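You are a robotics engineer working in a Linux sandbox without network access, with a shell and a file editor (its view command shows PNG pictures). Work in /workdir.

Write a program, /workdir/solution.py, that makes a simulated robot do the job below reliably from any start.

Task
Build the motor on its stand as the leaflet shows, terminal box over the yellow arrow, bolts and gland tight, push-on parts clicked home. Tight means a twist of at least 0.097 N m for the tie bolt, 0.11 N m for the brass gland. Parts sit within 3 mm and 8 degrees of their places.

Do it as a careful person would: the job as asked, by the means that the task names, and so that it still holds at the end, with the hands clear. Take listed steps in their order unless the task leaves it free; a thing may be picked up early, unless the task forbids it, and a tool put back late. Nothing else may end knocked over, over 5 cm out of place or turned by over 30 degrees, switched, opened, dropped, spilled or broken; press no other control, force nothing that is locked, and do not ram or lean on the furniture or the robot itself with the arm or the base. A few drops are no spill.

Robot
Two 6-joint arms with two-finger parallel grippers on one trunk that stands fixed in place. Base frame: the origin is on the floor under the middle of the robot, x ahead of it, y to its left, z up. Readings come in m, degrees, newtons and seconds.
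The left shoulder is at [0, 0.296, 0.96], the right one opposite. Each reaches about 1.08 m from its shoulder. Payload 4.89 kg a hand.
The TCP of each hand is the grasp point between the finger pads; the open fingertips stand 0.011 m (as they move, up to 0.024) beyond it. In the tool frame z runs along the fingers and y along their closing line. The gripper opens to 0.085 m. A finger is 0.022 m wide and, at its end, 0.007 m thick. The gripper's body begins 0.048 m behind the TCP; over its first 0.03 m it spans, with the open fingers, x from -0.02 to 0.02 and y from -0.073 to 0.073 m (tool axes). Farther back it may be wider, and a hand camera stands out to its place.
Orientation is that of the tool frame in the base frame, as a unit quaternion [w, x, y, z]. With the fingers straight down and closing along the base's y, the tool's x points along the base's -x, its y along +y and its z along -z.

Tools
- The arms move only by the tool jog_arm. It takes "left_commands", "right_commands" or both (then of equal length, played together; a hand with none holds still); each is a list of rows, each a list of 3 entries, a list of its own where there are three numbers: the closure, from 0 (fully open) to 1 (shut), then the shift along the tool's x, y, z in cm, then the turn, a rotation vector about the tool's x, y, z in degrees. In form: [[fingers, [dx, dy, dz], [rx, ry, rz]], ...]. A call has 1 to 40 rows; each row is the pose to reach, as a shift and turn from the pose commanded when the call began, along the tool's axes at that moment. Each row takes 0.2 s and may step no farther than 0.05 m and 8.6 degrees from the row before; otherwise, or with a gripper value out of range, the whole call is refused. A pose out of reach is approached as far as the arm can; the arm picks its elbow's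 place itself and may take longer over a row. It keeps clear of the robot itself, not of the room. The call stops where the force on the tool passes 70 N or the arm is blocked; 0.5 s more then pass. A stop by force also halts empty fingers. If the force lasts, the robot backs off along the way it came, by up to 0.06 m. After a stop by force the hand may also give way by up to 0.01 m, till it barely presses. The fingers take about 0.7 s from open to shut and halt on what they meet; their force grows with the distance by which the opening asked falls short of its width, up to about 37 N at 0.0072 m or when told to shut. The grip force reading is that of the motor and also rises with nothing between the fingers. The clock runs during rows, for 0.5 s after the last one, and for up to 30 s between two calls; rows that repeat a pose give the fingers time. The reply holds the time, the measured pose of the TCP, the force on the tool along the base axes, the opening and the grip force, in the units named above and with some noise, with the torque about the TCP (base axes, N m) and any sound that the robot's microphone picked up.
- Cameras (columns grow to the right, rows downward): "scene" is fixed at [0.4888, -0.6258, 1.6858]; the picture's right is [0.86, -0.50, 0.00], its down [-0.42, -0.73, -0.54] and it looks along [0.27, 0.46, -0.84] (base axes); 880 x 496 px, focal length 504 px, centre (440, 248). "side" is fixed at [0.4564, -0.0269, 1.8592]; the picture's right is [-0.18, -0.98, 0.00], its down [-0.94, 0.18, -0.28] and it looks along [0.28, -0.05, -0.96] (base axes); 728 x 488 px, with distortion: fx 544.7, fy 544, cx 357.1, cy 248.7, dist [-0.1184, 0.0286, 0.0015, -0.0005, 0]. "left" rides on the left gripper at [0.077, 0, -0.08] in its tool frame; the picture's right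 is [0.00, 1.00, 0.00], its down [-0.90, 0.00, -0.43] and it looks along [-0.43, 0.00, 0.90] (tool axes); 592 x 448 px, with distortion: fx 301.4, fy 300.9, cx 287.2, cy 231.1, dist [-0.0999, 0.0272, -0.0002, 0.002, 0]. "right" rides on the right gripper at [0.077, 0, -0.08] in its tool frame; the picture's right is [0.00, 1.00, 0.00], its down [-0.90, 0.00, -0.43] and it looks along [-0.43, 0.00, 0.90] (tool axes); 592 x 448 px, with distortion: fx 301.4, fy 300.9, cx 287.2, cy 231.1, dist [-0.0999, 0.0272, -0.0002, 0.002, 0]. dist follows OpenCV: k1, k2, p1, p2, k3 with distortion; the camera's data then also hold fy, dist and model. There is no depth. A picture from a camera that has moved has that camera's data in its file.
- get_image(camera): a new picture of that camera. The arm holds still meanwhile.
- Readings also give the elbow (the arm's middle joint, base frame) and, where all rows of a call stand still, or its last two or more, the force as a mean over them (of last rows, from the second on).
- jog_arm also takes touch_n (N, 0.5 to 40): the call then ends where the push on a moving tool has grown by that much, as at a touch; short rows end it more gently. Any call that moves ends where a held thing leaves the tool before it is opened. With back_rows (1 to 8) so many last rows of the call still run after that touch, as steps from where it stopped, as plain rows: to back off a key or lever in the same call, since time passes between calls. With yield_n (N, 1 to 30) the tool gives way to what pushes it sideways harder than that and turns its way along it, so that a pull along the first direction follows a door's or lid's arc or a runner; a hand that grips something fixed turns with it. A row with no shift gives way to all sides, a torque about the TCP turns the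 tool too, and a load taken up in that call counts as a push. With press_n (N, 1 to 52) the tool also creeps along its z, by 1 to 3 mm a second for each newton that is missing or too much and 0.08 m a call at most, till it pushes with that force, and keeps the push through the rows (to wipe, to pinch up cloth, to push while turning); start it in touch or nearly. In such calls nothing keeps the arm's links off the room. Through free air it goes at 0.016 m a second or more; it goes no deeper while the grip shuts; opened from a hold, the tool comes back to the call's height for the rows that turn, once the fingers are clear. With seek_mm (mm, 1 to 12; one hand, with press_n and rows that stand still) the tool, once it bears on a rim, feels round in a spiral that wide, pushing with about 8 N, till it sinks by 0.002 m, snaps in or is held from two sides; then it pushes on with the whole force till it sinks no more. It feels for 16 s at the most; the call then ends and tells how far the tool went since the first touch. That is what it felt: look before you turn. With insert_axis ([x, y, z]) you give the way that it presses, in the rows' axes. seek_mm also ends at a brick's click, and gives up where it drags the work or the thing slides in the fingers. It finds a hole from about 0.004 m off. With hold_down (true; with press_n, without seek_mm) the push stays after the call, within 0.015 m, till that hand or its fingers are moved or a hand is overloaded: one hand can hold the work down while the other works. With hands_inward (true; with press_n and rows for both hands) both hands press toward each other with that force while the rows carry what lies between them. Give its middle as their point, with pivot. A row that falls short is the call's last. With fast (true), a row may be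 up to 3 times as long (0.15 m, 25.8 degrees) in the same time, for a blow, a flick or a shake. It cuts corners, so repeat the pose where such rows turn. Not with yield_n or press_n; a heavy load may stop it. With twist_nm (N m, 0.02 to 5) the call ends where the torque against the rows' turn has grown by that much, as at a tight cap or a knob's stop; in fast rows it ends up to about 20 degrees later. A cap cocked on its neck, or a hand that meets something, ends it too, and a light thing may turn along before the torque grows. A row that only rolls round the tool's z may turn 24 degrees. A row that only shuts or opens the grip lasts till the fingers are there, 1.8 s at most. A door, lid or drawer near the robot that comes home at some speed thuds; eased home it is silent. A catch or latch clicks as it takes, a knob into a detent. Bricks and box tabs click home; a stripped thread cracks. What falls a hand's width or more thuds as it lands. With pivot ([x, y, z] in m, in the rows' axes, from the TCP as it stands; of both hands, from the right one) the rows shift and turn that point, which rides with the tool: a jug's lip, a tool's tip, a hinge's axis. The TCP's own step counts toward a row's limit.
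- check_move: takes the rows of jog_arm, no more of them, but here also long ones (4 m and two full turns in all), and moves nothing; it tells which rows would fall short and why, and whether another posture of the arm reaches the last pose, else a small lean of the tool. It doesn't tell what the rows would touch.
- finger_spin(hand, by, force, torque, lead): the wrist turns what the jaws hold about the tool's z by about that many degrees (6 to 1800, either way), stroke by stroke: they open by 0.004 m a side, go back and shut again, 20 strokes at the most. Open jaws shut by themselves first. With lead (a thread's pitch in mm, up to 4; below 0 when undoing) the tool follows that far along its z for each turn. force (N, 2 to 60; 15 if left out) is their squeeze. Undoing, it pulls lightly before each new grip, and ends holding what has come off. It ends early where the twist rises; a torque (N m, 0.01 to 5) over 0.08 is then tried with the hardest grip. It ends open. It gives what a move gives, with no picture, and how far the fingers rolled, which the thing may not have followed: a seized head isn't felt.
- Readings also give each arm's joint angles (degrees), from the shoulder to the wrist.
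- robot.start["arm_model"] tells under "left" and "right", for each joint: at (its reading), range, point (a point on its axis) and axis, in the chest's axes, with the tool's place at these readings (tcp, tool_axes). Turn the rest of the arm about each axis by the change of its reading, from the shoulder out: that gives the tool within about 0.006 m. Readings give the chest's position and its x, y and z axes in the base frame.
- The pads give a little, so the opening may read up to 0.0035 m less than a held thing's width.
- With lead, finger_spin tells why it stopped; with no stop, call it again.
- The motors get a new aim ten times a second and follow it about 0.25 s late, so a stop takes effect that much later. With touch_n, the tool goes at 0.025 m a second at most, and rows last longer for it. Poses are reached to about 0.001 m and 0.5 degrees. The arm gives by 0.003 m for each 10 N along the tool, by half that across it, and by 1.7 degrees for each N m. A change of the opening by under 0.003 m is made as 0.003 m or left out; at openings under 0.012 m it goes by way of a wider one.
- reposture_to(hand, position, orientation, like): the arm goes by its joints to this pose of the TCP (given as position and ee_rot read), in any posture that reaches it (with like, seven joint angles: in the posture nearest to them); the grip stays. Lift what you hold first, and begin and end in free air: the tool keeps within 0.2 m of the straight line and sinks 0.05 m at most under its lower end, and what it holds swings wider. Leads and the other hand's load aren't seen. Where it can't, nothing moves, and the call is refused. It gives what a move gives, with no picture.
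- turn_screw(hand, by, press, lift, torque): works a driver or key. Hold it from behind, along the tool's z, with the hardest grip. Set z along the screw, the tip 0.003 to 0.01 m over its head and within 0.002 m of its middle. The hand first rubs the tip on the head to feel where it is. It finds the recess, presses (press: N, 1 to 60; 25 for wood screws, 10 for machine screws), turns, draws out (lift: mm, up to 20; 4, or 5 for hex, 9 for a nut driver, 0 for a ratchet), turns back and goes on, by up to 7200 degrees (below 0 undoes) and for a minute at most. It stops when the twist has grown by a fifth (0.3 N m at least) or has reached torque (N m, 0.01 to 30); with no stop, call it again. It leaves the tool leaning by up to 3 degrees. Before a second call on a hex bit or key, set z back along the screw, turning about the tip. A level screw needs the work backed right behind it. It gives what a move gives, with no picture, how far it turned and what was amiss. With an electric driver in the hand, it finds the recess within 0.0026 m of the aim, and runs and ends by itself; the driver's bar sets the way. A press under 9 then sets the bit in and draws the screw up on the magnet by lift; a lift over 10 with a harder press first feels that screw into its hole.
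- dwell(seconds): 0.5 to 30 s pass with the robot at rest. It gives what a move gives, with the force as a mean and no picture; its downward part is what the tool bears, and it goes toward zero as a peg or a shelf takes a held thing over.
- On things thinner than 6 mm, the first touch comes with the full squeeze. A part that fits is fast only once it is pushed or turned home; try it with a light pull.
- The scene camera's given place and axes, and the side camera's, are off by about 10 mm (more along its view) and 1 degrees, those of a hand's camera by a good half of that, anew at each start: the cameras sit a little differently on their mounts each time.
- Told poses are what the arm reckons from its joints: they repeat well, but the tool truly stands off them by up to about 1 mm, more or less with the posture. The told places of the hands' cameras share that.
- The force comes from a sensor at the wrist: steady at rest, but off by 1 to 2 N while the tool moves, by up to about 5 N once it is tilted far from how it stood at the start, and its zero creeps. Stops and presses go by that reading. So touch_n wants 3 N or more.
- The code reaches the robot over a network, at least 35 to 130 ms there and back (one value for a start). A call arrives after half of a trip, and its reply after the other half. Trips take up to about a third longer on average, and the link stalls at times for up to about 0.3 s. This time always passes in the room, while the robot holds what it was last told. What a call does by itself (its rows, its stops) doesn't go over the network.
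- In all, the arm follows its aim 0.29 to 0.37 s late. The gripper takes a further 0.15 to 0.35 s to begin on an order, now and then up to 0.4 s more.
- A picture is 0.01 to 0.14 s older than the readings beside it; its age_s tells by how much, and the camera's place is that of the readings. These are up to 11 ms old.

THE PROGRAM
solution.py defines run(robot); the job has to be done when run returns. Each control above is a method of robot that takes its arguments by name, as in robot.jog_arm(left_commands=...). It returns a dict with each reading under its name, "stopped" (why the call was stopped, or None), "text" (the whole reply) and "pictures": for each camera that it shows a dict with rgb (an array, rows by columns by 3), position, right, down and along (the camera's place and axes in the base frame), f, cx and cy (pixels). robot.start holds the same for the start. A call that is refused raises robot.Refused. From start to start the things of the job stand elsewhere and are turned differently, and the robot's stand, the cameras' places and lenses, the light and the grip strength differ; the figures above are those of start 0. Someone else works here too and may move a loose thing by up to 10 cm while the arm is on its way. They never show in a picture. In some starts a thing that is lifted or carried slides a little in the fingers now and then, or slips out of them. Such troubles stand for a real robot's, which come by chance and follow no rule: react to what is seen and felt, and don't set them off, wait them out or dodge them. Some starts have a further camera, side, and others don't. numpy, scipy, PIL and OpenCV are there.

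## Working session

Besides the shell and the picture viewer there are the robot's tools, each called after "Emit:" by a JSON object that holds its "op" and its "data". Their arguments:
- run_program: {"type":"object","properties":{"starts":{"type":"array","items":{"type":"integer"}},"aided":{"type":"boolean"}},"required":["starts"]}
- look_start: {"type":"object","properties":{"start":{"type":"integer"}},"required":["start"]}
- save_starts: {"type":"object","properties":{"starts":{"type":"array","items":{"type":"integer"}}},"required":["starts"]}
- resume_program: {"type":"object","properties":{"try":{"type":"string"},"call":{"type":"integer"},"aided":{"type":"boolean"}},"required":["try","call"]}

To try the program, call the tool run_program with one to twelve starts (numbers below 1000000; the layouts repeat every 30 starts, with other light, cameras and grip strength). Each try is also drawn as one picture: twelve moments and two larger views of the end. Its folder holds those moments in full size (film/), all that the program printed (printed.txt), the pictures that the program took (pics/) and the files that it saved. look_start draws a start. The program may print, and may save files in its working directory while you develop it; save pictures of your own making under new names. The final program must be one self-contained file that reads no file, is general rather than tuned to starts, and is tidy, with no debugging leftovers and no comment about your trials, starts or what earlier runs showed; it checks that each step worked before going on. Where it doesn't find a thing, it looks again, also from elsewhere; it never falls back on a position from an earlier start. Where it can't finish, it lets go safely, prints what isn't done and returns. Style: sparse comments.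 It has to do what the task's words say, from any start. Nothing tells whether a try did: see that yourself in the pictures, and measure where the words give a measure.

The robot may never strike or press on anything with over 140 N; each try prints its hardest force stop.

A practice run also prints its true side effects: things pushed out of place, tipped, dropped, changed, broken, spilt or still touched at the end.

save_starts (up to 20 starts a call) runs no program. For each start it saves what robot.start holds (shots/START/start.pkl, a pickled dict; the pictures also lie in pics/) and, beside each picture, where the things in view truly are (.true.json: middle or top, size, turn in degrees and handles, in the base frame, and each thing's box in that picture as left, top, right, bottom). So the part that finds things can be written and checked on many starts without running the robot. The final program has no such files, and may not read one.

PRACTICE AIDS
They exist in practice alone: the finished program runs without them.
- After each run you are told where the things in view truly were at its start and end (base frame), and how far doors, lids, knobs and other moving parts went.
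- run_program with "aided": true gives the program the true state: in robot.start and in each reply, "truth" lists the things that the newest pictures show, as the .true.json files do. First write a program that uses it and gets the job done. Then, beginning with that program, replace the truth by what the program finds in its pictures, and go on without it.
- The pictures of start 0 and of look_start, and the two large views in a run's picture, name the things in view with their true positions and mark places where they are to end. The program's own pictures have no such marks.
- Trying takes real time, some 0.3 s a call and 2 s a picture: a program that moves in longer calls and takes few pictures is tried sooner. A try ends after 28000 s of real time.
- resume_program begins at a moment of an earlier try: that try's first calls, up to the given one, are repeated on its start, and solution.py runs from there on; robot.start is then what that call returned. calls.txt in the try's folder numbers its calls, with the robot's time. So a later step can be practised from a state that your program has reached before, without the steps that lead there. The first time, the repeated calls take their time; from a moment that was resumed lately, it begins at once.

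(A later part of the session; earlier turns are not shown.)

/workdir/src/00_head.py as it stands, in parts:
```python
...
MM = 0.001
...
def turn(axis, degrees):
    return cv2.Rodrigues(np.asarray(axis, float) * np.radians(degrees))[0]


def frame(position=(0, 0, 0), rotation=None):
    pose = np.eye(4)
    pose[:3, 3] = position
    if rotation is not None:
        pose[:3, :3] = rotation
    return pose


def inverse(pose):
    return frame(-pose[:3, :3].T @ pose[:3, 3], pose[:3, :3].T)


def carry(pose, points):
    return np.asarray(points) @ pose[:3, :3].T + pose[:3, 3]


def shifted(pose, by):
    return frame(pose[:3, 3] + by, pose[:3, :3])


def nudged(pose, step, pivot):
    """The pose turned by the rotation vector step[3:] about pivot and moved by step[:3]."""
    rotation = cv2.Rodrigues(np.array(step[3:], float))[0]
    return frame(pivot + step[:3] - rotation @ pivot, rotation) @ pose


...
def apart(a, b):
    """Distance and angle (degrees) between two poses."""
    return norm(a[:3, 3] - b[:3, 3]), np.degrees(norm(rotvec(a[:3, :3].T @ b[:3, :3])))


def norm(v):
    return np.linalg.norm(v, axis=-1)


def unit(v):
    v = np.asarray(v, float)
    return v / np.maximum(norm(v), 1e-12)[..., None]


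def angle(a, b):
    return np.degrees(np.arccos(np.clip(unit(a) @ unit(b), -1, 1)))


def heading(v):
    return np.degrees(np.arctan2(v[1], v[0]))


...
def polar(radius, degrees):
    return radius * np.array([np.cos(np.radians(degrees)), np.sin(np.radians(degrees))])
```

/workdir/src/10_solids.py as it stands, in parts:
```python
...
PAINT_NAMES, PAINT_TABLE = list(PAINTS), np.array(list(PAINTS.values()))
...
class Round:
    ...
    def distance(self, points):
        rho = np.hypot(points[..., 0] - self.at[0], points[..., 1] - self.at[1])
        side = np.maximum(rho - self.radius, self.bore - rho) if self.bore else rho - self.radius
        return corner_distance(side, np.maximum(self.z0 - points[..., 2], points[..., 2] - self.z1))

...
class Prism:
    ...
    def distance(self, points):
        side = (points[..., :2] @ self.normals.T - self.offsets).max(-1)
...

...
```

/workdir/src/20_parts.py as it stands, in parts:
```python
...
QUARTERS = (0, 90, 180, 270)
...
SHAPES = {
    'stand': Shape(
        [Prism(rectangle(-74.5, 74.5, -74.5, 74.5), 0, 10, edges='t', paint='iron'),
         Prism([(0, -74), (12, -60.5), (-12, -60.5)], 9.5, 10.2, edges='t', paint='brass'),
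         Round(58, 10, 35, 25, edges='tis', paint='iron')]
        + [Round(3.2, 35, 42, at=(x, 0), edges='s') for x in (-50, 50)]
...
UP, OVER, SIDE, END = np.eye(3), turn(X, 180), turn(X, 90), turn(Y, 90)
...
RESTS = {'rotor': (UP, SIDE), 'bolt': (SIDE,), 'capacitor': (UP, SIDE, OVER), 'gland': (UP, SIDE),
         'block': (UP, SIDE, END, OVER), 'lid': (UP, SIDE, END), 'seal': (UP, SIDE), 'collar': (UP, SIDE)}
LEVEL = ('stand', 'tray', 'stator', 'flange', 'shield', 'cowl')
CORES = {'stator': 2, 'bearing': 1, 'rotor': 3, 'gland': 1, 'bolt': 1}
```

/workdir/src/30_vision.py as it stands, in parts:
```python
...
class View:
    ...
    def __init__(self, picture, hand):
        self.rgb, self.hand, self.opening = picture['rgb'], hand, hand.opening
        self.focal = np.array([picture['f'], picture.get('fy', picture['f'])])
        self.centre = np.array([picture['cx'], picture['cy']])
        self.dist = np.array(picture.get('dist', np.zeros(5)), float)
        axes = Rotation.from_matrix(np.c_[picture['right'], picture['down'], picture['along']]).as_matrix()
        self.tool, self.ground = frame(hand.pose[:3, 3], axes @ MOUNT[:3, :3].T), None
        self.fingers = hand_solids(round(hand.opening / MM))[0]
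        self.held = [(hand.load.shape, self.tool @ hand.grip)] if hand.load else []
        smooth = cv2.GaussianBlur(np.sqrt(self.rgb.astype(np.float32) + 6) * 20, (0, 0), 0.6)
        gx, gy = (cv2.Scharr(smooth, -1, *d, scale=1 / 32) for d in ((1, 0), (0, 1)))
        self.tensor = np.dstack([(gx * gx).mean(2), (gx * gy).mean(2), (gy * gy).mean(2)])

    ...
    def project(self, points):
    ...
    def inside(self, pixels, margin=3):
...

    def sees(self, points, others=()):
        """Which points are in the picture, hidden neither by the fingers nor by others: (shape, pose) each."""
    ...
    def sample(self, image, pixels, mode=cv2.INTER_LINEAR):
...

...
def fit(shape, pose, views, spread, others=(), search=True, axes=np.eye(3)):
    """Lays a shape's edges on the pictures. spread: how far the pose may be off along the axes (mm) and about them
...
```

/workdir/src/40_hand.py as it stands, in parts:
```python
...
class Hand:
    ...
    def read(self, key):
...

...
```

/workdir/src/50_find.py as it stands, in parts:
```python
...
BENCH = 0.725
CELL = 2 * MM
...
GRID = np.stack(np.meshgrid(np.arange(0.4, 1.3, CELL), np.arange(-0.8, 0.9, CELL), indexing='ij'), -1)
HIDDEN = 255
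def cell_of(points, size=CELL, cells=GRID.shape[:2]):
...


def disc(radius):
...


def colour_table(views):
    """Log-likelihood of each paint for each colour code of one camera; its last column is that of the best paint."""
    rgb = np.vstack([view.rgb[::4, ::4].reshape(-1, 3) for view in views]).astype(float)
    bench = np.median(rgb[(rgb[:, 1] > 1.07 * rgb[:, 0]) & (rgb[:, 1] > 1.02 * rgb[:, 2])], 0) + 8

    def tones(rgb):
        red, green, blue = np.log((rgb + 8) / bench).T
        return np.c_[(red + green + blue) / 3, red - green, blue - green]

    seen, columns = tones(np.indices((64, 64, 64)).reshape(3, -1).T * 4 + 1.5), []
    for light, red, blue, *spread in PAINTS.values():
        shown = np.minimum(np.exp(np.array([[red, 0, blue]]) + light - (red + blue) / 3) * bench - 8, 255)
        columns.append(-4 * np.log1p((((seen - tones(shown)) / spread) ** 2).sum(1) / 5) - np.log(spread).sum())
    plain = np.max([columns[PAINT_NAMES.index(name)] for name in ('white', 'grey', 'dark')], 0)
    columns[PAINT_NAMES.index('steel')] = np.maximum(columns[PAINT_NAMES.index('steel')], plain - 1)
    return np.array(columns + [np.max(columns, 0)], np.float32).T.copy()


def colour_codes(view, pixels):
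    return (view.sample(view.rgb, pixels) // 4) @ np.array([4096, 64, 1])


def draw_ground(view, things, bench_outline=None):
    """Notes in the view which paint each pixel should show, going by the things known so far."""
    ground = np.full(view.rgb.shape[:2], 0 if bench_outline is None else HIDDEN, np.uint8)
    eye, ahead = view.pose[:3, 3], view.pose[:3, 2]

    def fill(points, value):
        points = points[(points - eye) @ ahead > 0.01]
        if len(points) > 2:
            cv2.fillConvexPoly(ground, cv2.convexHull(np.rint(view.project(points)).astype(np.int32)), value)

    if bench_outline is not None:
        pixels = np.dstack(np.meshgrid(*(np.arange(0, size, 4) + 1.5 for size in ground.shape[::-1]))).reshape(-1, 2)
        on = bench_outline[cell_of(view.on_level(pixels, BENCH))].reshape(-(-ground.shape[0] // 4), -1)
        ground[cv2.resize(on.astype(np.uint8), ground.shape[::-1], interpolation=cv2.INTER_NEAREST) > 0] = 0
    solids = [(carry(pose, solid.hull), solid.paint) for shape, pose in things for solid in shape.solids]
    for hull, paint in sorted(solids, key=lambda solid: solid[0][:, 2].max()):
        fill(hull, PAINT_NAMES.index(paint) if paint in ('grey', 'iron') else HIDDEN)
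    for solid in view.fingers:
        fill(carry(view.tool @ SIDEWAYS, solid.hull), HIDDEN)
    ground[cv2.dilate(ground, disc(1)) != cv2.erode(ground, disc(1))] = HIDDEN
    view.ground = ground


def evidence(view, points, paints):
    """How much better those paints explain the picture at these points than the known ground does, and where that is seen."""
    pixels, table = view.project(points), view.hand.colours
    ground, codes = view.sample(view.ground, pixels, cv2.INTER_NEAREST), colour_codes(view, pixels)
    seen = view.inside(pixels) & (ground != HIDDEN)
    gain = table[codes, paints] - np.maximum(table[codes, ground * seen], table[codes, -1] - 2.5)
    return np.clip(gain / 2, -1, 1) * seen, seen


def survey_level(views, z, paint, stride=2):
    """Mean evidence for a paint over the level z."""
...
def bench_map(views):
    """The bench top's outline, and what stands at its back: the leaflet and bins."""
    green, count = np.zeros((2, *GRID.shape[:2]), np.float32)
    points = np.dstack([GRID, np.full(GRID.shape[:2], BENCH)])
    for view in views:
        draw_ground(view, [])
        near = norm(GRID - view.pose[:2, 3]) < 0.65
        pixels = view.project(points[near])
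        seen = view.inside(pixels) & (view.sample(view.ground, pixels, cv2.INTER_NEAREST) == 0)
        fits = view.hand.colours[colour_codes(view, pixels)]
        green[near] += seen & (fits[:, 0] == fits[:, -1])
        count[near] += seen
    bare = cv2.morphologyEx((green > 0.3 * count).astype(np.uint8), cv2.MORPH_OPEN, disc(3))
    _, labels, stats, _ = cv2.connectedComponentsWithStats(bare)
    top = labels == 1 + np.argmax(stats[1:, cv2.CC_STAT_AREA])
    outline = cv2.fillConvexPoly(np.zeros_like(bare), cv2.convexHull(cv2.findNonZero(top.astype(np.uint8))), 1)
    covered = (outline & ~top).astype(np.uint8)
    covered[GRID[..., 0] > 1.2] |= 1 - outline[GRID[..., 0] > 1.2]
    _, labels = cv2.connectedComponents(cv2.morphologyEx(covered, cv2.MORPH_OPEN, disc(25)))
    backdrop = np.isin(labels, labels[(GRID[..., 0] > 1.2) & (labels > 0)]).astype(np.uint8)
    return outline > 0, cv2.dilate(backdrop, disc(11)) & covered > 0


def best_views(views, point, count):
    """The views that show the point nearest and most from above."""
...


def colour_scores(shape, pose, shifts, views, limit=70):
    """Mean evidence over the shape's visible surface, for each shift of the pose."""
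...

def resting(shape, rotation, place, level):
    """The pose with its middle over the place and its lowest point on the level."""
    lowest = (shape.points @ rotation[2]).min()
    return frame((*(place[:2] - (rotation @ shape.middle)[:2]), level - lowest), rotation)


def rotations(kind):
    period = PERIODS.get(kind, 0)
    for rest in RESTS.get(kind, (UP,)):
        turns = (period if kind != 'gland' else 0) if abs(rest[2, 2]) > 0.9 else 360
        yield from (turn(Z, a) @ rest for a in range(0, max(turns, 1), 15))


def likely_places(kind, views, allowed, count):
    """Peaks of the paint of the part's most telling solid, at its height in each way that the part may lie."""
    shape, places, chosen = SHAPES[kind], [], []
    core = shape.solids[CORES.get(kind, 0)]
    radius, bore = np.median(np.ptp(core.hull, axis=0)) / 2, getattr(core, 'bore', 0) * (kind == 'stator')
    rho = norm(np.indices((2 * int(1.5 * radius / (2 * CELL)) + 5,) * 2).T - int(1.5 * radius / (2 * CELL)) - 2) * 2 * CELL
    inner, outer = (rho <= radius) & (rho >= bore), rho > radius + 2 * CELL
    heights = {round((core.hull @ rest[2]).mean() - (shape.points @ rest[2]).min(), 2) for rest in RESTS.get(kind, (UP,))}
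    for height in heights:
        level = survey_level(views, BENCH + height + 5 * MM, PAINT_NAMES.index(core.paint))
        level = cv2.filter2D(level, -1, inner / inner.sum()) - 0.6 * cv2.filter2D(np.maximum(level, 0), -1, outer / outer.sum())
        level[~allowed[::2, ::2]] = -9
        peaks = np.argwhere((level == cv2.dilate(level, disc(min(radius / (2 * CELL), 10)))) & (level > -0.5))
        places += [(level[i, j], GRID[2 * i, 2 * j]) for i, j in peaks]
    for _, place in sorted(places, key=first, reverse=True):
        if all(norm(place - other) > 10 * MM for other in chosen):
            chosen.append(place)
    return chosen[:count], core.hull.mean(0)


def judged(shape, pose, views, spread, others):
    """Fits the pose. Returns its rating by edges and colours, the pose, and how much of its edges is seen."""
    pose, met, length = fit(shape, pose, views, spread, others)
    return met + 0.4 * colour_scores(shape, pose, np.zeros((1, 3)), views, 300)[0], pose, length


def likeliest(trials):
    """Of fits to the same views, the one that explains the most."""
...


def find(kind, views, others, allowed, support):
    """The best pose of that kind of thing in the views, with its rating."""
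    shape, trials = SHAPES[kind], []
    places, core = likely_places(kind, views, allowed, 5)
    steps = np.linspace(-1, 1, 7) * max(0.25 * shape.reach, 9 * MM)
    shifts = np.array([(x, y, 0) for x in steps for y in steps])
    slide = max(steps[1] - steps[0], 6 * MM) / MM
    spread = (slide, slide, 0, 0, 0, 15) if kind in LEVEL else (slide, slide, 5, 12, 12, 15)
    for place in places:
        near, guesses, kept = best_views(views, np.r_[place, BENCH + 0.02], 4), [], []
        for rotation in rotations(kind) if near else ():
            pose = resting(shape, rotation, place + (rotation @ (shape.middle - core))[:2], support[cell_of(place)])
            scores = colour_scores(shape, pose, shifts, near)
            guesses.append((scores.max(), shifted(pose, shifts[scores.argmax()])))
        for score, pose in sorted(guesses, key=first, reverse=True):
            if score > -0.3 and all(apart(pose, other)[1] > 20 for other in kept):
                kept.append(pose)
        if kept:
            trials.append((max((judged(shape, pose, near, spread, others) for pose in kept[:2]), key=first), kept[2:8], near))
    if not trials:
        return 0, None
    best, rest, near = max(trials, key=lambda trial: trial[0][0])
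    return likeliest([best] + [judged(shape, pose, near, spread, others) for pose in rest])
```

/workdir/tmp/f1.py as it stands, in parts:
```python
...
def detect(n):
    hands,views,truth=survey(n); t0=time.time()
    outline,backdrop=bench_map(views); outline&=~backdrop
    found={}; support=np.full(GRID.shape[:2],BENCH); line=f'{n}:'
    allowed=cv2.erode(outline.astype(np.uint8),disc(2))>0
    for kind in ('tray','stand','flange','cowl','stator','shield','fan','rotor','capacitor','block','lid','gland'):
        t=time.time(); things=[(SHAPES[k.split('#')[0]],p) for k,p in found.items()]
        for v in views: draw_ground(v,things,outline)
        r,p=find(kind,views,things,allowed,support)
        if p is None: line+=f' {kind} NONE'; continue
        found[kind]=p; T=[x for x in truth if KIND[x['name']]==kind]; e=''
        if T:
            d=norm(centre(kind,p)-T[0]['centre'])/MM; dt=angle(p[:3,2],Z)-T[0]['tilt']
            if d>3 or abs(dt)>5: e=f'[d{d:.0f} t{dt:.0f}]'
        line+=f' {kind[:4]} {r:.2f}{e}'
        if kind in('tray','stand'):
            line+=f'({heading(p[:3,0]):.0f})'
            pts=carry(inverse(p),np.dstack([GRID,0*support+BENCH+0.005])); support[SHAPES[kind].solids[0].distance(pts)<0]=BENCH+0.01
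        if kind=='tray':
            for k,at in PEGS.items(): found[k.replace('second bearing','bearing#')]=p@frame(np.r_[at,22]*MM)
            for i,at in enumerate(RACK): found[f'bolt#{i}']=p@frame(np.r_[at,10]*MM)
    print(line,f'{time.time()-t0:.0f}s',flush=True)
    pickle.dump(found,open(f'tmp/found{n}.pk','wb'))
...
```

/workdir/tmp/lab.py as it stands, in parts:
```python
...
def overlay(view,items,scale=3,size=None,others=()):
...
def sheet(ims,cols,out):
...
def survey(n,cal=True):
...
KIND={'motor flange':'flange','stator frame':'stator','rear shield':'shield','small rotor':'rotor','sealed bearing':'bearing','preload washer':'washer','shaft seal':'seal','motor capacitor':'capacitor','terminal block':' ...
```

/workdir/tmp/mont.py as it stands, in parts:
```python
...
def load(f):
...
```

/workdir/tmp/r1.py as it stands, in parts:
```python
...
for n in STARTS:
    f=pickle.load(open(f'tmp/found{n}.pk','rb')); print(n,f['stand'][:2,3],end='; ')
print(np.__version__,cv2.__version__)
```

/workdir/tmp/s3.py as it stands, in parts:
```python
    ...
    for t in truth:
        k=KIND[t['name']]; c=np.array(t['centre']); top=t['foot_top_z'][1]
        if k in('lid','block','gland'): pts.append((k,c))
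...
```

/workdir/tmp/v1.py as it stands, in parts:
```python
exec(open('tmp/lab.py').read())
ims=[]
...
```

View /workdir/tmp/a.png

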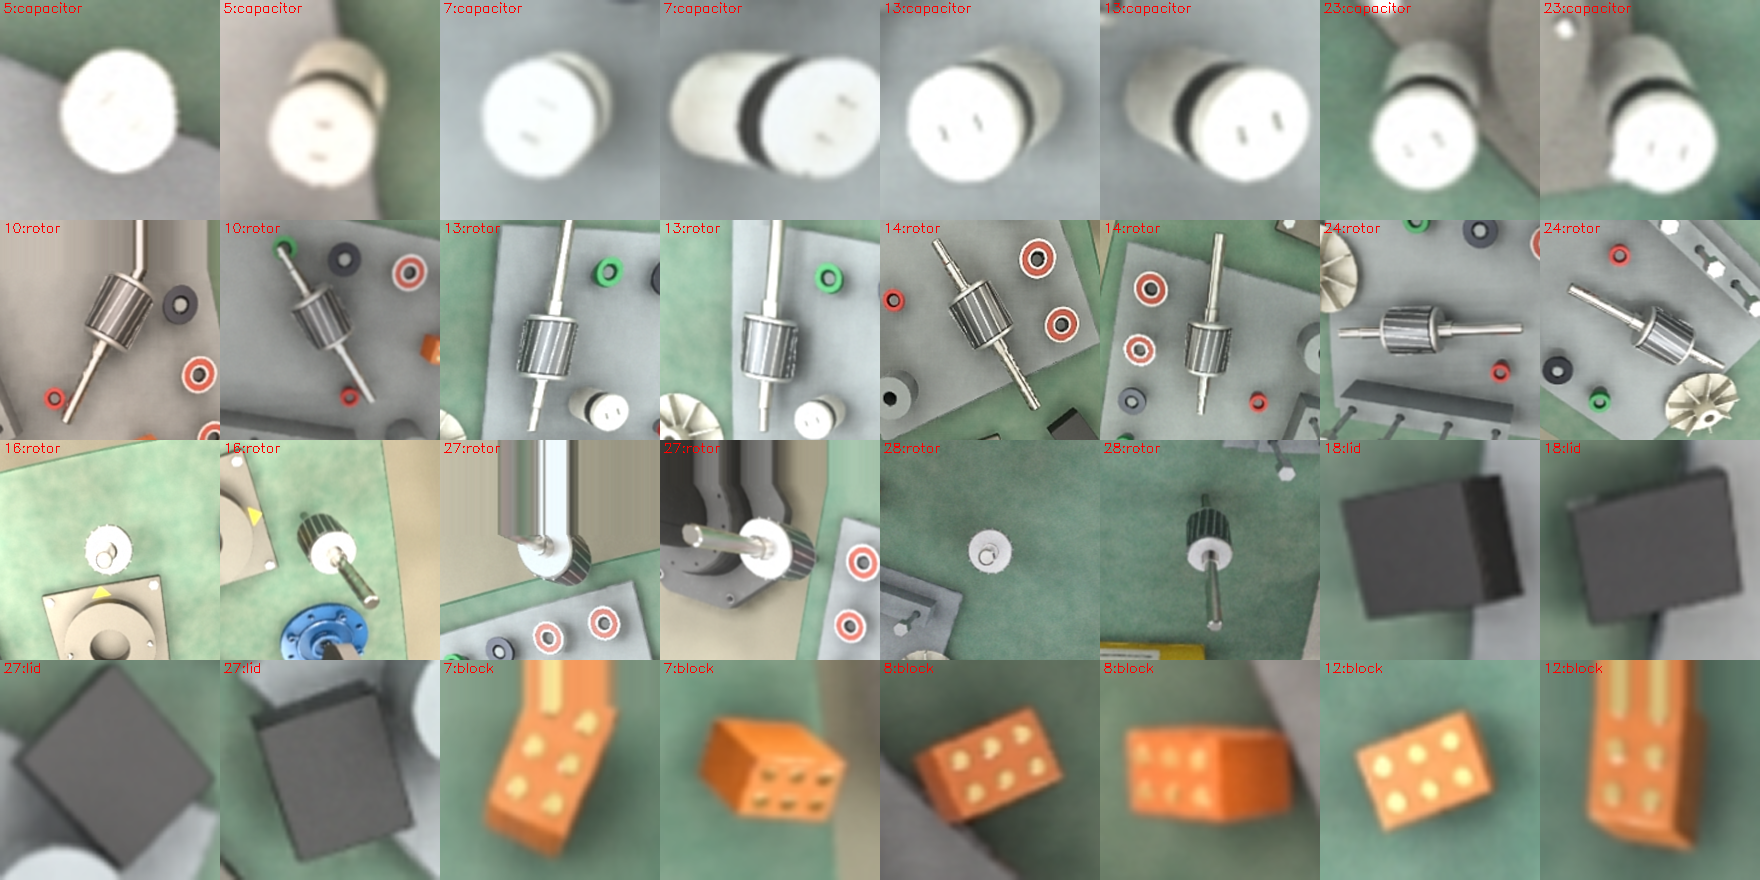

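```bash
cd /workdir && cp -r src src_old && python - <<'E'
import re
p='src/50_find.py'; s=open(p).read()
s=s.replace("""    plain = np.max([columns[PAINT_NAMES.index(name)] for name in ('white', 'grey', 'dark')], 0)
    columns[PAINT_NAMES.index('steel')] = np.maximum(columns[PAINT_NAMES.index('steel')], plain - 1)
""","""    mirrored = np.max([columns[PAINT_NAMES.index(name)] for name in ('white', 'grey', 'dark', 'bench')], 0)
    columns[PAINT_NAMES.index('steel')] = np.maximum(columns[PAINT_NAMES.index('steel')], mirrored - 1)
""")
s=s.replace('''def colour_codes(view, pixels):
    return (view.sample(view.rgb, pixels) // 4) @ np.array([4096, 64, 1])
''','''def colour_codes(rgb):
    return (rgb // 4) @ np.array([4096, 64, 1])
''')
s=s.replace('''    """Notes in the view which paint each pixel should show, going by the things known so far."""''','''    """Notes in the view how unlike bare ground each pixel is (0 to 1; below 0 where a known thing hides the ground)."""''')
s=s.replace('''    ground[cv2.dilate(ground, disc(1)) != cv2.erode(ground, disc(1))] = HIDDEN
    view.ground = ground
''','''    known = (ground != HIDDEN) & (cv2.dilate(ground, disc(1)) == cv2.erode(ground, disc(1)))
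    table, codes = view.hand.colours, colour_codes(view.rgb)
    texture = cv2.GaussianBlur(np.sqrt(view.tensor[..., 0] + view.tensor[..., 2]) * known, (0, 0), 1.5)
    odd = np.maximum((table[codes, -1] - table[codes, ground * known]) / 2.5, texture / 4 - 1)
    for paint in np.unique(ground[known & (ground > 0)]):
        light = np.log(view.rgb[ground == paint].mean(1) + 8)
        light -= np.median(light)
        odd[ground == paint] = np.max([odd[ground == paint], light / 0.12 - 1, -light / 0.3 - 1.5], 0)
    view.odd = np.where(known, np.clip(odd, 0, 1), -1).astype(np.float32)
''')
s=s.replace('''    ground, codes = view.sample(view.ground, pixels, cv2.INTER_NEAREST), colour_codes(view, pixels)
    seen = view.inside(pixels) & (ground != HIDDEN)
    gain = table[codes, paints] - np.maximum(table[codes, ground * seen], table[codes, -1] - 2.5)
    return np.clip(gain / 2, -1, 1) * seen, seen
''','''    odd, codes = view.sample(view.odd, pixels, cv2.INTER_NEAREST), colour_codes(view.sample(view.rgb, pixels))
    seen = view.inside(pixels) & (odd >= 0)
    return np.clip((table[codes, paints] - table[codes, -1] + 2.5 * odd) / 2, -1, 1) * seen, seen
''')
s=s.replace('''(view.sample(view.ground, pixels, cv2.INTER_NEAREST) == 0)
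        fits = view.hand.colours[colour_codes(view, pixels)]''','''(view.sample(view.odd, pixels, cv2.INTER_NEAREST) >= 0)
        fits = view.hand.colours[colour_codes(view.sample(view.rgb, pixels))]''')
i=s.index('def find(kind')
s=s[:i]+'''def screw_contrast(pose, views):
    """Above 0 where the pictures show the block's screws on its top, below 0 where they show that face plain."""
    screws, gaps = (np.array([(x, y, 34) for x in xs for y in (-5, 5)]) * MM for xs in ((-10, 0, 10), (-5, 5)))
    total = 0
    for view in views:
        way = view.pose[:3, 3] - carry(pose, screws.mean(0))
        area = unit(way) @ pose[:3, 2] / norm(way) ** 2
        if area > 2 and view.sees(carry(pose, screws)).mean() > 0.6:
            tones = [np.log(view.sample(view.rgb, view.project(carry(pose, spots))) + 8.0).mean(0) for spots in (screws, gaps)]
            total += area * np.clip((tones[0] - tones[1]) @ (-1, 1, 0) / 0.04 - 1, -1, 1)
    return total


def screws_on_top(pose, views, others):
    """The block fits its outline in four ways; this is the one that agrees with its screws."""
    shape = SHAPES['block']
    ways = [nudged(pose, np.r_[0, 0, 0, pose[:3, 1] * np.radians(a)], carry(pose, shape.middle)) for a in QUARTERS]
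    ways = [fit(shape, way, views[:4], (1, 1, 1, 2, 2, 2), others, False)[0] for way in ways]
    return max(ways, key=lambda way: screw_contrast(way, views))


def find(kind, views, others, allowed, support):
    """The best pose of that kind of thing in the views, with its rating."""
    shape, trials = SHAPES[kind], []
    places, core = likely_places(kind, views, allowed, 5)
    steps = np.linspace(-1, 1, 7) * max(0.25 * shape.reach, 9 * MM)
    shifts = np.array([(x, y, 0) for x in steps for y in steps])
    slide = max(steps[1] - steps[0], 6 * MM) / MM
    spread = np.array((slide, slide, 0, 0, 0, 15) if kind in LEVEL else (slide, slide, 5, 12, 12, 15))
    for place in places:
        near, guesses, kept = best_views(views, np.r_[place, BENCH + 0.02], 4), [], []
        for rotation in rotations(kind) if near else ():
            pose = resting(shape, rotation, place + (rotation @ (shape.middle - core))[:2], support[cell_of(place)])
            scores = colour_scores(shape, pose, shifts, near)
            guesses.append((scores.max(), shifted(pose, shifts[scores.argmax()])))
        for score, pose in sorted(guesses, key=first, reverse=True):
            if score > -0.3 and all(apart(pose, other)[1] > 20 for other in kept):
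                kept.append(pose)
        if kept:
            trials.append((max((judged(shape, pose, near, spread, others) for pose in kept[:2]), key=first), kept[2:8], near))
    if not trials:
        return 0, None
    best, rest, near = max(trials, key=lambda trial: trial[0][0])
    trials = sorted([best] + [judged(shape, pose, near, spread, others) for pose in rest], key=first, reverse=True)
    trials += [judged(shape, pose, near, share * spread, others) for _, pose, _ in trials[:3] for share in (0.4, 1.3)]
    rating, pose = likeliest(trials)
    return rating, screws_on_top(pose, best_views(views, pose[:3, 3], 8), others) if kind == 'block' else pose
'''
open(p,'w').write(s)
p='src/30_vision.py'; s=open(p).read()
s=s.replace("self.tool, self.ground = frame(","self.tool, self.odd = frame(")
open(p,'w').write(s)
p='tmp/f1.py'; s=open(p).read()
s=s.replace("'fan','rotor','capacitor','block','lid','gland'","'fan','block','lid','gland','capacitor','rotor'")
s=s.replace("""line+=f' {kind[:4]} {r:.2f}{e}'""","""line+=f' {kind[:4]}{r:.2f}{e}'
        if kind=='block': line+=f'(s{screw_contrast(p,views):.0f})'""").replace("""line+=f'({heading(p[:3,0]):.0f})'""","""line+=f'{p[:2,3].round(2)}' if kind=='stand' else ''""")
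open(p,'w').write(s)
E
export OMP_NUM_THREADS=1; time python tmp/f1.py 5 7 13 23 10 14 15 24 16 27 28 18 8 11 2>&1 | sort -n
```

```text
5: tray1.08 stan1.12[0.82 0.2 ] flan1.08 cowl1.16 stat1.04 shie1.16 fan1.23 bloc1.10(s23) lid1.26 glan0.89 capa1.19 roto0.93 34s
7: tray1.12 stan1.17[0.82 0.1 ] flan1.14 cowl1.19 stat1.05 shie1.16 fan1.21 bloc1.25(s14) lid1.29 glan1.03 capa1.11 roto0.95 33s
8: tray1.19 stan1.06[0.82 0.1 ] flan1.10 cowl1.10 stat0.99 shie1.16 fan1.24 bloc1.29(s30) lid1.29 glan0.93 capa1.11 roto0.90 31s
10: tray1.17 stan1.15[0.82 0.2 ] flan1.16 cowl1.23 stat1.07 shie1.21 fan1.29 bloc1.31(s41) lid1.32 glan0.96 capa1.10 roto0.90 34s
11: tray1.17 stan1.15[0.82 0.1 ] flan1.18 cowl1.17 stat1.12 shie1.19 fan1.27 bloc1.27(s22) lid1.24 glan1.08 capa1.14 roto0.94 32s
13: tray1.19 stan1.13[0.82 0.1 ] flan1.08 cowl1.23 stat1.11 shie1.12 fan1.25 bloc1.22(s35) lid1.28 glan0.95 capa0.43[d484 t84] roto1.03 33s
14: tray1.13 stan1.11[0.87 0.15] flan1.17 cowl1.21 stat1.13 shie1.21 fan1.23 bloc1.22(s21) lid1.27 glan1.16 capa1.22 roto0.99 30s
15: tray1.18 stan1.05[0.87 0.1 ] flan1.17 cowl1.19 stat1.06 shie1.17 fan1.25 bloc1.13(s23) lid1.30 glan0.97[d3 t-8] capa1.21 roto0.99[d4 t0] 31s
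16: tray1.12 stan1.09[0.82 0.1 ] flan0.94 cowl1.21 stat1.06 shie1.00 fan1.22 bloc1.12(s32) lid1.25 glan0.87 capa1.13 roto0.92 32s
18: tray1.17 stan1.15[0.82 0.2 ] flan1.03 cowl1.21 stat1.06 shie1.13 fan1.26 bloc1.16(s16) lid0.88[d8 t61] glan1.04 capa1.13 roto1.02 34s
23: tray1.20 stan1.14[0.82 0.1 ] flan1.06 cowl1.20 stat1.11 shie1.19 fan1.18 bloc1.28(s30) lid1.26 glan1.02 capa0.36[d429 t91] roto0.96 30s
24: tray1.15 stan1.11[0.87 0.1 ] flan1.13 cowl1.16 stat1.12 shie1.07 fan1.25 bloc1.32(s0) lid1.31 glan0.98 capa1.10 roto0.99 33s
27: tray1.12 stan1.18[0.82 0.2 ] flan1.03 cowl1.14 stat1.16 shie1.19 fan1.26 bloc1.23(s36) lid0.91[d6 t2] glan0.96[d3 t8] capa1.12 roto0.47[d597 t84] 34s
28: tray1.18 stan1.10[0.82 0.05] flan0.99 cowl1.15 stat1.09 shie1.06 fan1.25 bloc1.23(s24) lid1.24 glan1.06 capa1.23 roto0.92 32s
real	3m54.892s
user	7m31.916s
sys	0m0.533s
```

```bash
cd /workdir && export OMP_NUM_THREADS=1 && cat > tmp/f4.py <<'E'
exec(open('tmp/lab.py').read())
ORDER=('tray','stand','flange','cowl','stator','shield','fan','block','lid','gland','capacitor','rotor')
ims=[]
for a in sys.argv[1:]:
    n,kind=a.split(':'); hands,views,truth=survey(int(n)); found=pickle.load(open(f'tmp/found{n}.pk','rb'))
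    outline,backdrop=bench_map(views); outline&=~backdrop; support=np.full(GRID.shape[:2],BENCH)
    for k in('tray','stand'):
        pts=carry(inverse(found[k]),np.dstack([GRID,0*support+BENCH+0.005])); support[SHAPES[k].solids[0].distance(pts)<0]=BENCH+0.01
    things=[(SHAPES[k.split('#')[0]],p) for k,p in found.items() if k not in ORDER[ORDER.index(kind):]]
    for v in views: draw_ground(v,things,outline)
    t=[x for x in truth if KIND[x['name']]==kind][0]; c=np.array(t['centre']); shape=SHAPES[kind]
    places,core=likely_places(kind,views,outline,12)
    print(a,t['centre'],t['tilt'],t['yaw'],t['foot_top_z'],'places',[int(norm(p-c[:2])/MM) for p in places])
    R=turn(Z,t['yaw']); pose=frame(c-R@shape.middle,R); near=best_views(views,c,4)
    r,p,l=judged(shape,pose,near,(2,2,2,25,25,5) if t['tilt'] else (1,1,1,1,1,1),things); print('  from truth',round(r,2),(carry(p,shape.middle)-c)/MM,angle(p[:3,2],Z),l)
    r,q=find(kind,views,things,outline,support); print('  find',round(r,2),(carry(q,shape.middle)-c)/MM)
    for v in near: ims.append(overlay(v,[(shape,p)]+[(shape,q)]*int(norm(q[:3,3]-c)<0.1),size=230,others=things))
    for v in near[:2]:
        u=v.project(c); im=cv2.getRectSubPix(((v.odd+1)*127).astype(np.uint8),(100,100),tuple(u))[::-1,::-1]; ims.append(cv2.cvtColor(cv2.resize(im,(230,230)),cv2.COLOR_GRAY2BGR))
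sheet(ims,6,'tmp/a.png')
E
python tmp/f4.py 13:capacitor 23:capacitor 18:lid 27:lid
```

```text
13:capacitor [0.766, -0.228, 0.763] 0 -66.0 [0.735, 0.791] places [517, 502, 764, 752, 843, 481, 785, 810, 694, 401, 8, 667]
  from truth 0.99 [-0.1973  0.0706 -0.1385] 0.13880987137164352 499.919422440638
  find 0.47 [495.8922 554.9676 -19.4029]
23:capacitor [0.853, 0.173, 0.763] 0 72.0 [0.735, 0.791] places [473, 476, 445, 486, 450, 485, 456, 487, 374, 361, 282, 7]
  from truth 1.0 [ 0.1661  0.2966 -0.4737] 0.1629115064773098 429.78075562709495
  find 0.54 [413.8175 183.9574 -25.3201]
18:lid [0.756, -0.236, 0.743] 17 109.0 [0.725, 0.762] places [0, 523, 445, 513, 679, 1143, 741, 743, 752, 701, 1134, 1135]
  from truth 1.13 [-0.7839  0.8291  0.1661] 17.424723404312278 402.4360987765168
  find 0.88 [-5.5245  2.0079 -5.9434]
27:lid [0.835, 0.079, 0.746] 0 -24.0 [0.735, 0.757] places [3, 554, 239, 360, 346, 266, 283, 293, 318, 718, 814, 829]
  from truth 1.27 [-0.4844  0.3482 -0.305 ] 0.286906194038328 390.02382622094177
  find 0.91 [-5.1603 -1.6041 -2.1646]
```

View /workdir/tmp/a.png

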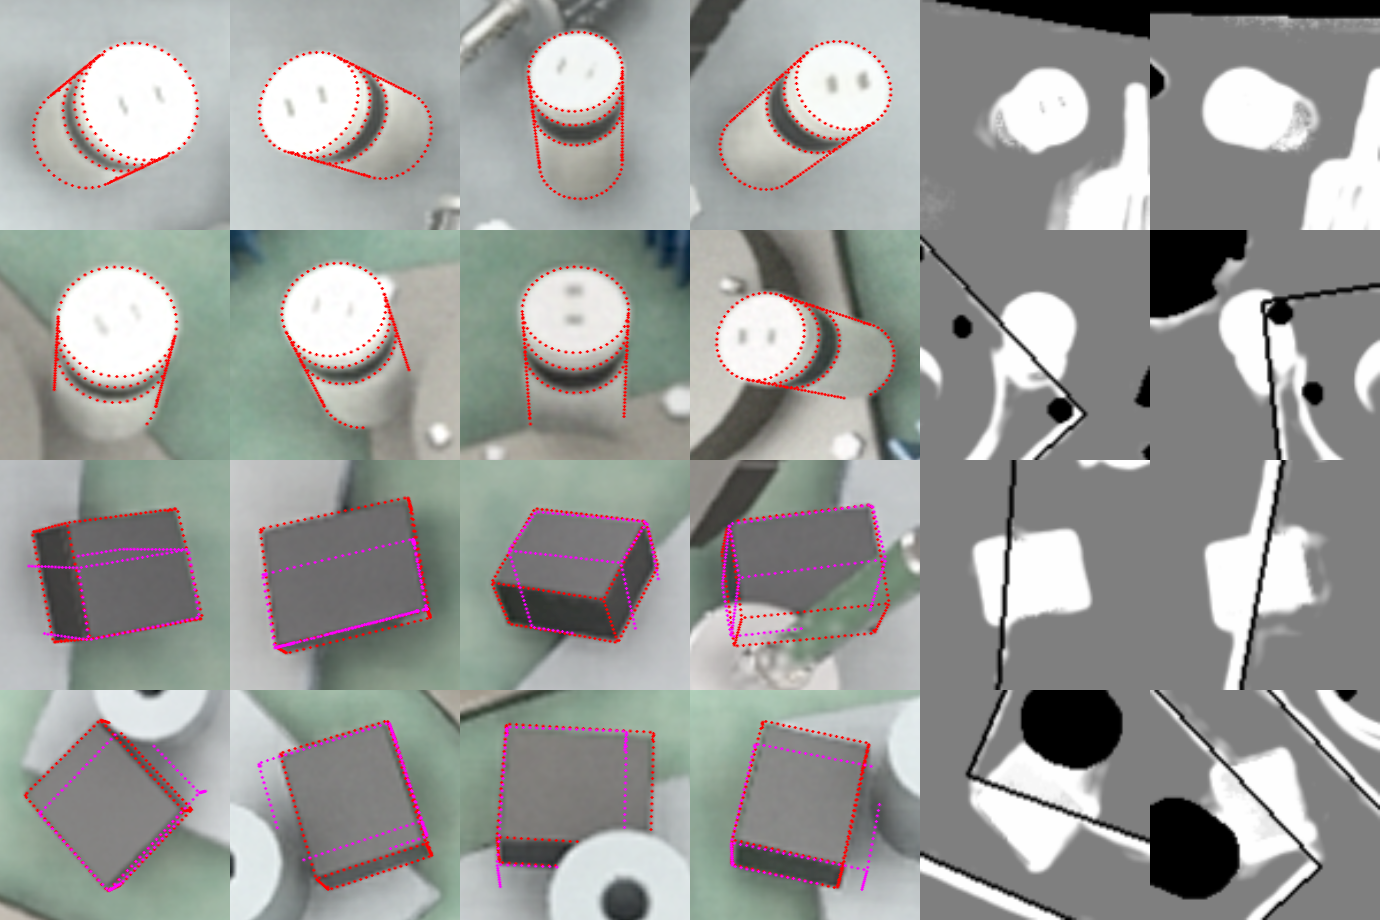

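```bash
cd /workdir && python - <<'E'
p='src/50_find.py'; s=open(p).read()
i=s.index('def find(kind')
s=s[:i]+'''def explain(kind, guesses, views, others, slide):
    """The best fit from the guesses (likeliest first) and from its quarter turns, with its rating."""
    shape, near = SHAPES[kind], views[:4]
    spread = np.array((slide, slide, 0, 0, 0, 15) if kind in LEVEL else (slide, slide, 5, 14, 14, 15))
    trials = [judged(shape, pose, near, spread, others) for pose in guesses[:3]]
    if max(trials, key=first)[0] < 0.5:
        return 0, None
    trials += [judged(shape, pose, near, spread, others) for pose in guesses[3:7]]
    if kind not in LEVEL:
        pose = likeliest(trials)[1]
        pivot = carry(pose, core_of(kind).hull.mean(0))
        turns = [nudged(pose, np.r_[0, 0, 0, axis * np.radians(a)], pivot) for axis in pose[:3, :3].T for a in QUARTERS[1:]]
        trials += [judged(shape, way, near, spread, others) for way in turns]
    pose = likeliest(trials)[1]
    rating, pose = likeliest(trials + [judged(shape, pose, near, share * spread, others) for share in (0.3, 0.6)])
    return rating, screws_on_top(pose, views, others) if kind == 'block' else pose


def find(kind, views, others, allowed, support):
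    """The best pose of that kind of thing in the views, with its rating."""
    shape, best = SHAPES[kind], (0, None)
    steps = np.linspace(-1, 1, 7) * max(0.25 * shape.reach, 9 * MM)
    shifts = np.array([(x, y, 0) for x in steps for y in steps])
    for place in likely_places(kind, views, allowed)[:14]:
        near, guesses, kept = best_views(views, np.r_[place, BENCH + 0.02], 8), [], []
        for rotation in rotations(kind) if near else ():
            middle = place + (rotation @ (shape.middle - core_of(kind).hull.mean(0)))[:2]
            pose = resting(shape, rotation, middle, support[cell_of(place)])
            scores = colour_scores(shape, pose, shifts, near[:4])
            guesses.append((scores.max(), shifted(pose, shifts[scores.argmax()])))
        for score, pose in sorted(guesses, key=first, reverse=True):
            if score > -0.2 and all(apart(pose, other)[1] > 20 for other in kept):
                kept.append(pose)
        if kept:
            best = max(best, explain(kind, kept, near, others, max(steps[1] - steps[0], 6 * MM) / MM), key=first)
        if best[0] > 0.8:
            break
    return best
'''
i=s.index('def likely_places'); j=s.index('def judged')
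s=s[:i]+'''def core_of(kind):
    return SHAPES[kind].solids[CORES.get(kind, 0)]


def likely_places(kind, views, allowed):
    """Peaks of the paint of the part's most telling solid, at its height in each way that the part may lie."""
    shape, core, places, chosen = SHAPES[kind], core_of(kind), [], []
    radius, bore = np.median(np.ptp(core.hull, axis=0)) / 2, getattr(core, 'bore', 0) * (kind == 'stator')
    half = int(1.5 * radius / (2 * CELL)) + 2
    rho = norm(np.indices((2 * half + 1,) * 2).T - half) * 2 * CELL
    inner, outer = (rho <= radius) & (rho >= bore), rho > radius + 2 * CELL
    heights = {round((core.hull @ rest[2]).max() - (shape.points @ rest[2]).min(), 2) for rest in RESTS.get(kind, (UP,))}
    for height in heights:
        level = survey_level(views, BENCH + height, PAINT_NAMES.index(core.paint))
        level = cv2.filter2D(level, -1, inner / inner.sum()) - 0.6 * cv2.filter2D(np.maximum(level, 0), -1, outer / outer.sum())
        level[~allowed[::2, ::2]] = -9
        peaks = np.argwhere((level == cv2.dilate(level, disc(min(radius / (2 * CELL), 10)))) & (level > -0.5))
        places += [(level[i, j], GRID[2 * i, 2 * j]) for i, j in peaks]
    for _, place in sorted(places, key=first, reverse=True)[:60]:
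        if all(norm(place - other) > 10 * MM for other in chosen):
            chosen.append(place)
    return chosen


'''+s[j:]
open(p,'w').write(s)
p='src/20_parts.py'; s=open(p).read()
s=s.replace("CORES = {'stator': 2, 'bearing': 1, 'rotor': 3, 'gland': 1, 'bolt': 1}","CORES = {'stator': 2, 'bearing': 1, 'rotor': 2, 'gland': 1, 'bolt': 1, 'capacitor': 2}")
open(p,'w').write(s)
p='tmp/f4.py'; s=open(p).read()
s=s.replace("places,core=likely_places(kind,views,outline,12)","places=likely_places(kind,views,outline)[:14]")
open(p,'w').write(s)
E
export OMP_NUM_THREADS=1; time python tmp/f1.py 2>&1 | sort -n | sed -E 's/(tray|flan|cowl|stat|shie|fan)1\.[0-9]+ //g'
```

```text
0: stan1.15[0.82 0.  ] bloc1.28(s0) lid1.25 glan0.99 capa1.17 roto0.97 17s
1: stan1.12[0.82 0.1 ] bloc1.25(s32) lid1.17 glan1.03[d2 t-9] capa1.18 roto0.95 18s
2: stan1.10[0.87 0.05] bloc1.17(s21) lid1.23 glan0.95 capa1.25 roto0.99 17s
3: stan1.13[0.82 0.2 ] bloc1.19(s20) lid1.31 glan1.01 capa1.20 roto0.84 17s
4: stan0.99[0.82 0.  ] bloc1.17(s13) lid1.27 glan1.12 capa1.10 roto0.90 18s
5: stan1.12[0.82 0.2 ] bloc1.10(s23) lid1.26 glan0.91 capa1.19 roto0.92 16s
6: stan1.09[0.82 0.1 ] bloc1.20(s25) lid1.23 glan0.86 capa1.14 roto1.00 17s
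7: stan1.17[0.82 0.1 ] bloc1.25(s14) lid1.29 glan1.03 capa1.11 roto0.96 16s
8: stan1.06[0.82 0.1 ] bloc1.17(s30) lid1.29 glan0.93 capa1.12 roto0.92[d33 t177] 16s
9: stan1.20[0.82 0.1 ] bloc1.29(s29) lid1.17 glan1.06 capa1.24 roto0.97 16s
10: stan1.15[0.82 0.2 ] bloc1.31(s41) lid1.32 glan0.97 capa1.10 roto0.91 15s
11: stan1.15[0.82 0.1 ] bloc1.25(s23) lid1.24 glan1.08 capa0.76[d1 t34] roto0.94 18s
12: stan1.18[0.82 0.1 ] bloc1.18(s35) lid1.27 glan1.00 capa1.12 roto0.93 17s
13: stan1.13[0.82 0.1 ] bloc1.22(s35) lid1.28 glan0.96 capa1.00 roto1.04 16s
14: stan1.11[0.87 0.15] bloc1.18(s21) lid1.28 glan1.15 capa1.22 roto0.98 15s
15: stan1.05[0.87 0.1 ] bloc1.13(s23) lid1.30 glan0.98 capa1.21 roto0.99[d4 t0] 16s
16: stan1.09[0.82 0.1 ] flan0.94 bloc1.12(s32) lid1.25 glan0.87 capa1.13 roto0.92 17s
17: stan1.12[0.82 0.15] bloc1.23(s34) lid1.30 glan1.08 capa1.13 roto0.92 16s
18: stan1.14[0.82 0.2 ] bloc1.16(s15) lid0.79[d3 t57] glan1.03 capa1.13 roto1.02 18s
19: stan1.12[0.87 0.15] bloc1.27(s0) lid1.26 glan0.92 capa1.18 roto0.88 17s
20: stan1.17[0.82 0.05] bloc1.28(s19) lid1.28 glan1.08 capa1.20 roto1.00 16s
21: stan1.16[0.82 0.  ] bloc1.26(s26) lid1.30 glan0.99[d3 t-7] capa1.06 roto0.95 17s
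22: stan1.16[0.82 0.2 ] stat1.10[d3 t0] bloc1.14(s16) lid1.26 glan1.04 capa1.06 roto0.96 15s
23: stan1.14[0.82 0.1 ] bloc1.28(s30) lid1.26 glan1.02 capa0.97 roto0.98 15s
24: stan1.11[0.87 0.1 ] bloc1.32(s0) lid1.31 glan0.98 capa1.10 roto0.98 15s
25: stan1.02[0.82 0.1 ] bloc1.22(s37) lid1.22 glan1.04 capa1.14 roto0.92 16s
26: stan1.22[0.87 0.05] bloc1.16(s20) lid1.27 glan1.04 capa1.20 roto0.98 16s
27: stan1.18[0.82 0.2 ] bloc1.24(s36) lid1.26 glan0.97[d2 t7] capa1.12 roto0.71 21s
28: stan1.10[0.82 0.05] flan0.99 bloc1.23(s24) lid1.24 glan1.07 capa1.25 roto0.92 16s
29: stan1.13[0.82 0.1 ] bloc1.26(s6) lid1.26 glan1.13 capa1.14 roto0.97 16s
real	4m17.534s
user	8m20.966s
sys	0m0.502s
```

```bash
cd /workdir && python - <<'E'
p='src/50_find.py'; s=open(p).read()
i=s.index('def resting'); j=s.index('def rotations')
s=s[:i]+'''def clearance(shape, pose, support):
    """How far the shape is above the support; below 0 if it is sunk into it."""
    points = carry(pose, shape.points)
    least = np.min([support[cell_of(points + offset)] for offset in 3 * MM * np.array([X, -X, Y, -Y])], 0)
    return (points[:, 2] - least).min()


def lowered(shape, pose, support):
    return shifted(pose, -clearance(shape, pose, support) * Z)


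def resting(shape, rotation, place, support):
    """The pose with its middle over the place."""
    return lowered(shape, frame((*(place[:2] - (rotation @ shape.middle)[:2]), BENCH), rotation), support)


def leans(kind, place, support):
    """Level and, if the place is by the edge of a plate, tipped over that edge."""
    ring = np.array([polar(0.8 * SHAPES[kind].reach, a) for a in range(0, 360, 15)])
    heights = support[cell_of(place + ring)]
    if kind in LEVEL or np.ptp(heights) == 0:
        return [UP]
    return [UP, turn(np.cross(unit(np.r_[(heights - heights.mean()) @ ring, 0]), Z), 17)]


'''+s[j:]
s=s.replace('''def explain(kind, guesses, views, others, slide):''','''def explain(kind, guesses, views, others, support, slide):''')
s=s.replace('''    trials = [judged(shape, pose, near, spread, others) for pose in guesses[:3]]
    if max(trials, key=first)[0] < 0.5:
        return 0, None
    trials += [judged(shape, pose, near, spread, others) for pose in guesses[3:7]]
''','''
    def trial(pose, share=1.0):
        rating, pose, length = judged(shape, pose, near, share * spread, others)
        return rating - np.interp(clearance(shape, pose, support) / MM, (-20, -3, 3, 12), (0.5, 0, 0, 0.12)), pose, length

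    trials = [trial(pose) for pose in guesses[:3]]
    if max(trials, key=first)[0] < 0.5:
        return 0, None
    trials += [trial(pose) for pose in guesses[3:9]]
''')
s=s.replace('''        trials += [judged(shape, way, near, spread, others) for way in turns]''','''        trials += [trial(lowered(shape, way, support)) for way in turns]''')
s=s.replace('''[judged(shape, pose, near, share * spread, others) for share in (0.3, 0.6)]''','''[trial(pose, share) for share in (0.3, 0.6, 1.2)]''')
s=s.replace('''        for rotation in rotations(kind) if near else ():
            middle = place + (rotation @ (shape.middle - core_of(kind).hull.mean(0)))[:2]
            pose = resting(shape, rotation, middle, support[cell_of(place)])
''','''        for lean, rotation in itertools.product(leans(kind, place, support), rotations(kind)) if near else ():
            middle = place + (rotation @ (shape.middle - core_of(kind).hull.mean(0)))[:2]
            pose = resting(shape, lean @ rotation, middle, support)
''')
s=s.replace("apart(pose, other)[1] > 20 for other in kept):\n                kept","apart(pose, other)[1] > 16 for other in kept):\n                kept")
s=s.replace("explain(kind, kept, near, others, max(","explain(kind, kept, near, others, support, max(")
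open(p,'w').write(s)
E
export OMP_NUM_THREADS=1; time python tmp/f1.py 8 11 18 15 1 21 27 9 16 22 0 29 2>&1 | sort -n | sed -E 's/(tray|flan|cowl|stat|shie|fan)1\.[0-9]+ //g';  python tmp/f4.py 15:rotor 1:gland 21:gland 27:gland
```

```text
0: stan1.15[0.82 0.  ] bloc1.28(s0) lid1.25 glan0.99 capa1.17 roto0.98 19s
1: stan1.12[0.82 0.1 ] bloc1.25(s32) lid1.17 glan1.03[d2 t-9] capa1.18 roto0.95 20s
8: stan1.06[0.82 0.1 ] bloc1.16(s30) lid1.29 glan0.95 capa1.13 roto0.91 19s
9: stan1.20[0.82 0.1 ] bloc1.29(s29) lid1.18 glan1.06 capa1.23 roto0.97 19s
11: stan1.15[0.82 0.1 ] bloc1.25(s23) lid1.24 glan1.07 capacitor NONE roto0.94 20s
15: stan1.05[0.87 0.1 ] bloc1.14(s23) lid1.30 glan0.97 capa1.21 roto0.97[d4 t0] 19s
16: stan1.09[0.82 0.1 ] flan0.94 bloc1.12(s32) lid1.25 glan0.87 capa1.13 roto0.93 20s
18: stan1.15[0.82 0.2 ] bloc1.16(s16) lid1.13 glan1.03 capa1.13 roto1.02 18s
21: stan1.16[0.82 0.  ] bloc1.26(s26) lid1.30 glan0.99 capa1.06 roto0.95 20s
22: stan1.16[0.82 0.2 ] stat1.10[d3 t0] bloc1.14(s16) lid1.26 glan1.04 capa1.06 roto0.96 19s
27: stan1.18[0.82 0.2 ] bloc1.24(s36) lid1.26 glan0.97[d3 t8] capa1.12 roto0.70 24s
29: stan1.13[0.82 0.1 ] bloc1.26(s6) lid1.26 glan1.13 capa1.14 roto0.97 19s
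15:rotor [0.823, -0.236, 0.757] 90 126.0 [0.726, 0.788] places [8, 637, 385, 734, 777, 455, 689, 397, 343, 752, 66, 1005, 437, 1051]
  from truth 0.62 [-2.2303 -1.8016 -1.486 ] 38.6819881281929 729.0695586319135
  find 0.97 [ 1.457   1.2257 -3.5741]
1:gland [0.921, -0.357, 0.735] 90 -92.0 [0.725, 0.745] places [1, 301, 346, 695, 727, 807, 563, 384, 343, 653, 361, 346, 322, 332]
  from truth 0.79 [-2.2411 -0.1689 -0.4383] 16.257612420382106 225.02158176798412
  find 1.03 [ 1.529  -0.412  -0.9097]
21:gland [0.954, -0.238, 0.735] 90 -43.0 [0.725, 0.745] places [351, 2, 323, 82, 75, 959, 530, 498, 508, 489, 180, 570, 662, 672]
  from truth 0.75 [-0.6901 -1.5922  0.2878] 11.358571625425501 241.0855630588528
  find 0.99 [ 1.5075  0.2056 -0.735 ]
27:gland [0.715, 0.096, 0.735] 90 -179.0 [0.725, 0.745] places [787, 772, 1, 739, 489, 347, 423, 273, 172, 121, 400, 255, 284, 216]
  from truth 0.73 [0.2766 0.985  0.1329] 16.68099908579181 280.5630138226908
  find 0.97 [ 0.2153 -2.405  -0.7679]
real	2m1.291s
user	3m57.562s
sys	0m0.356s
```

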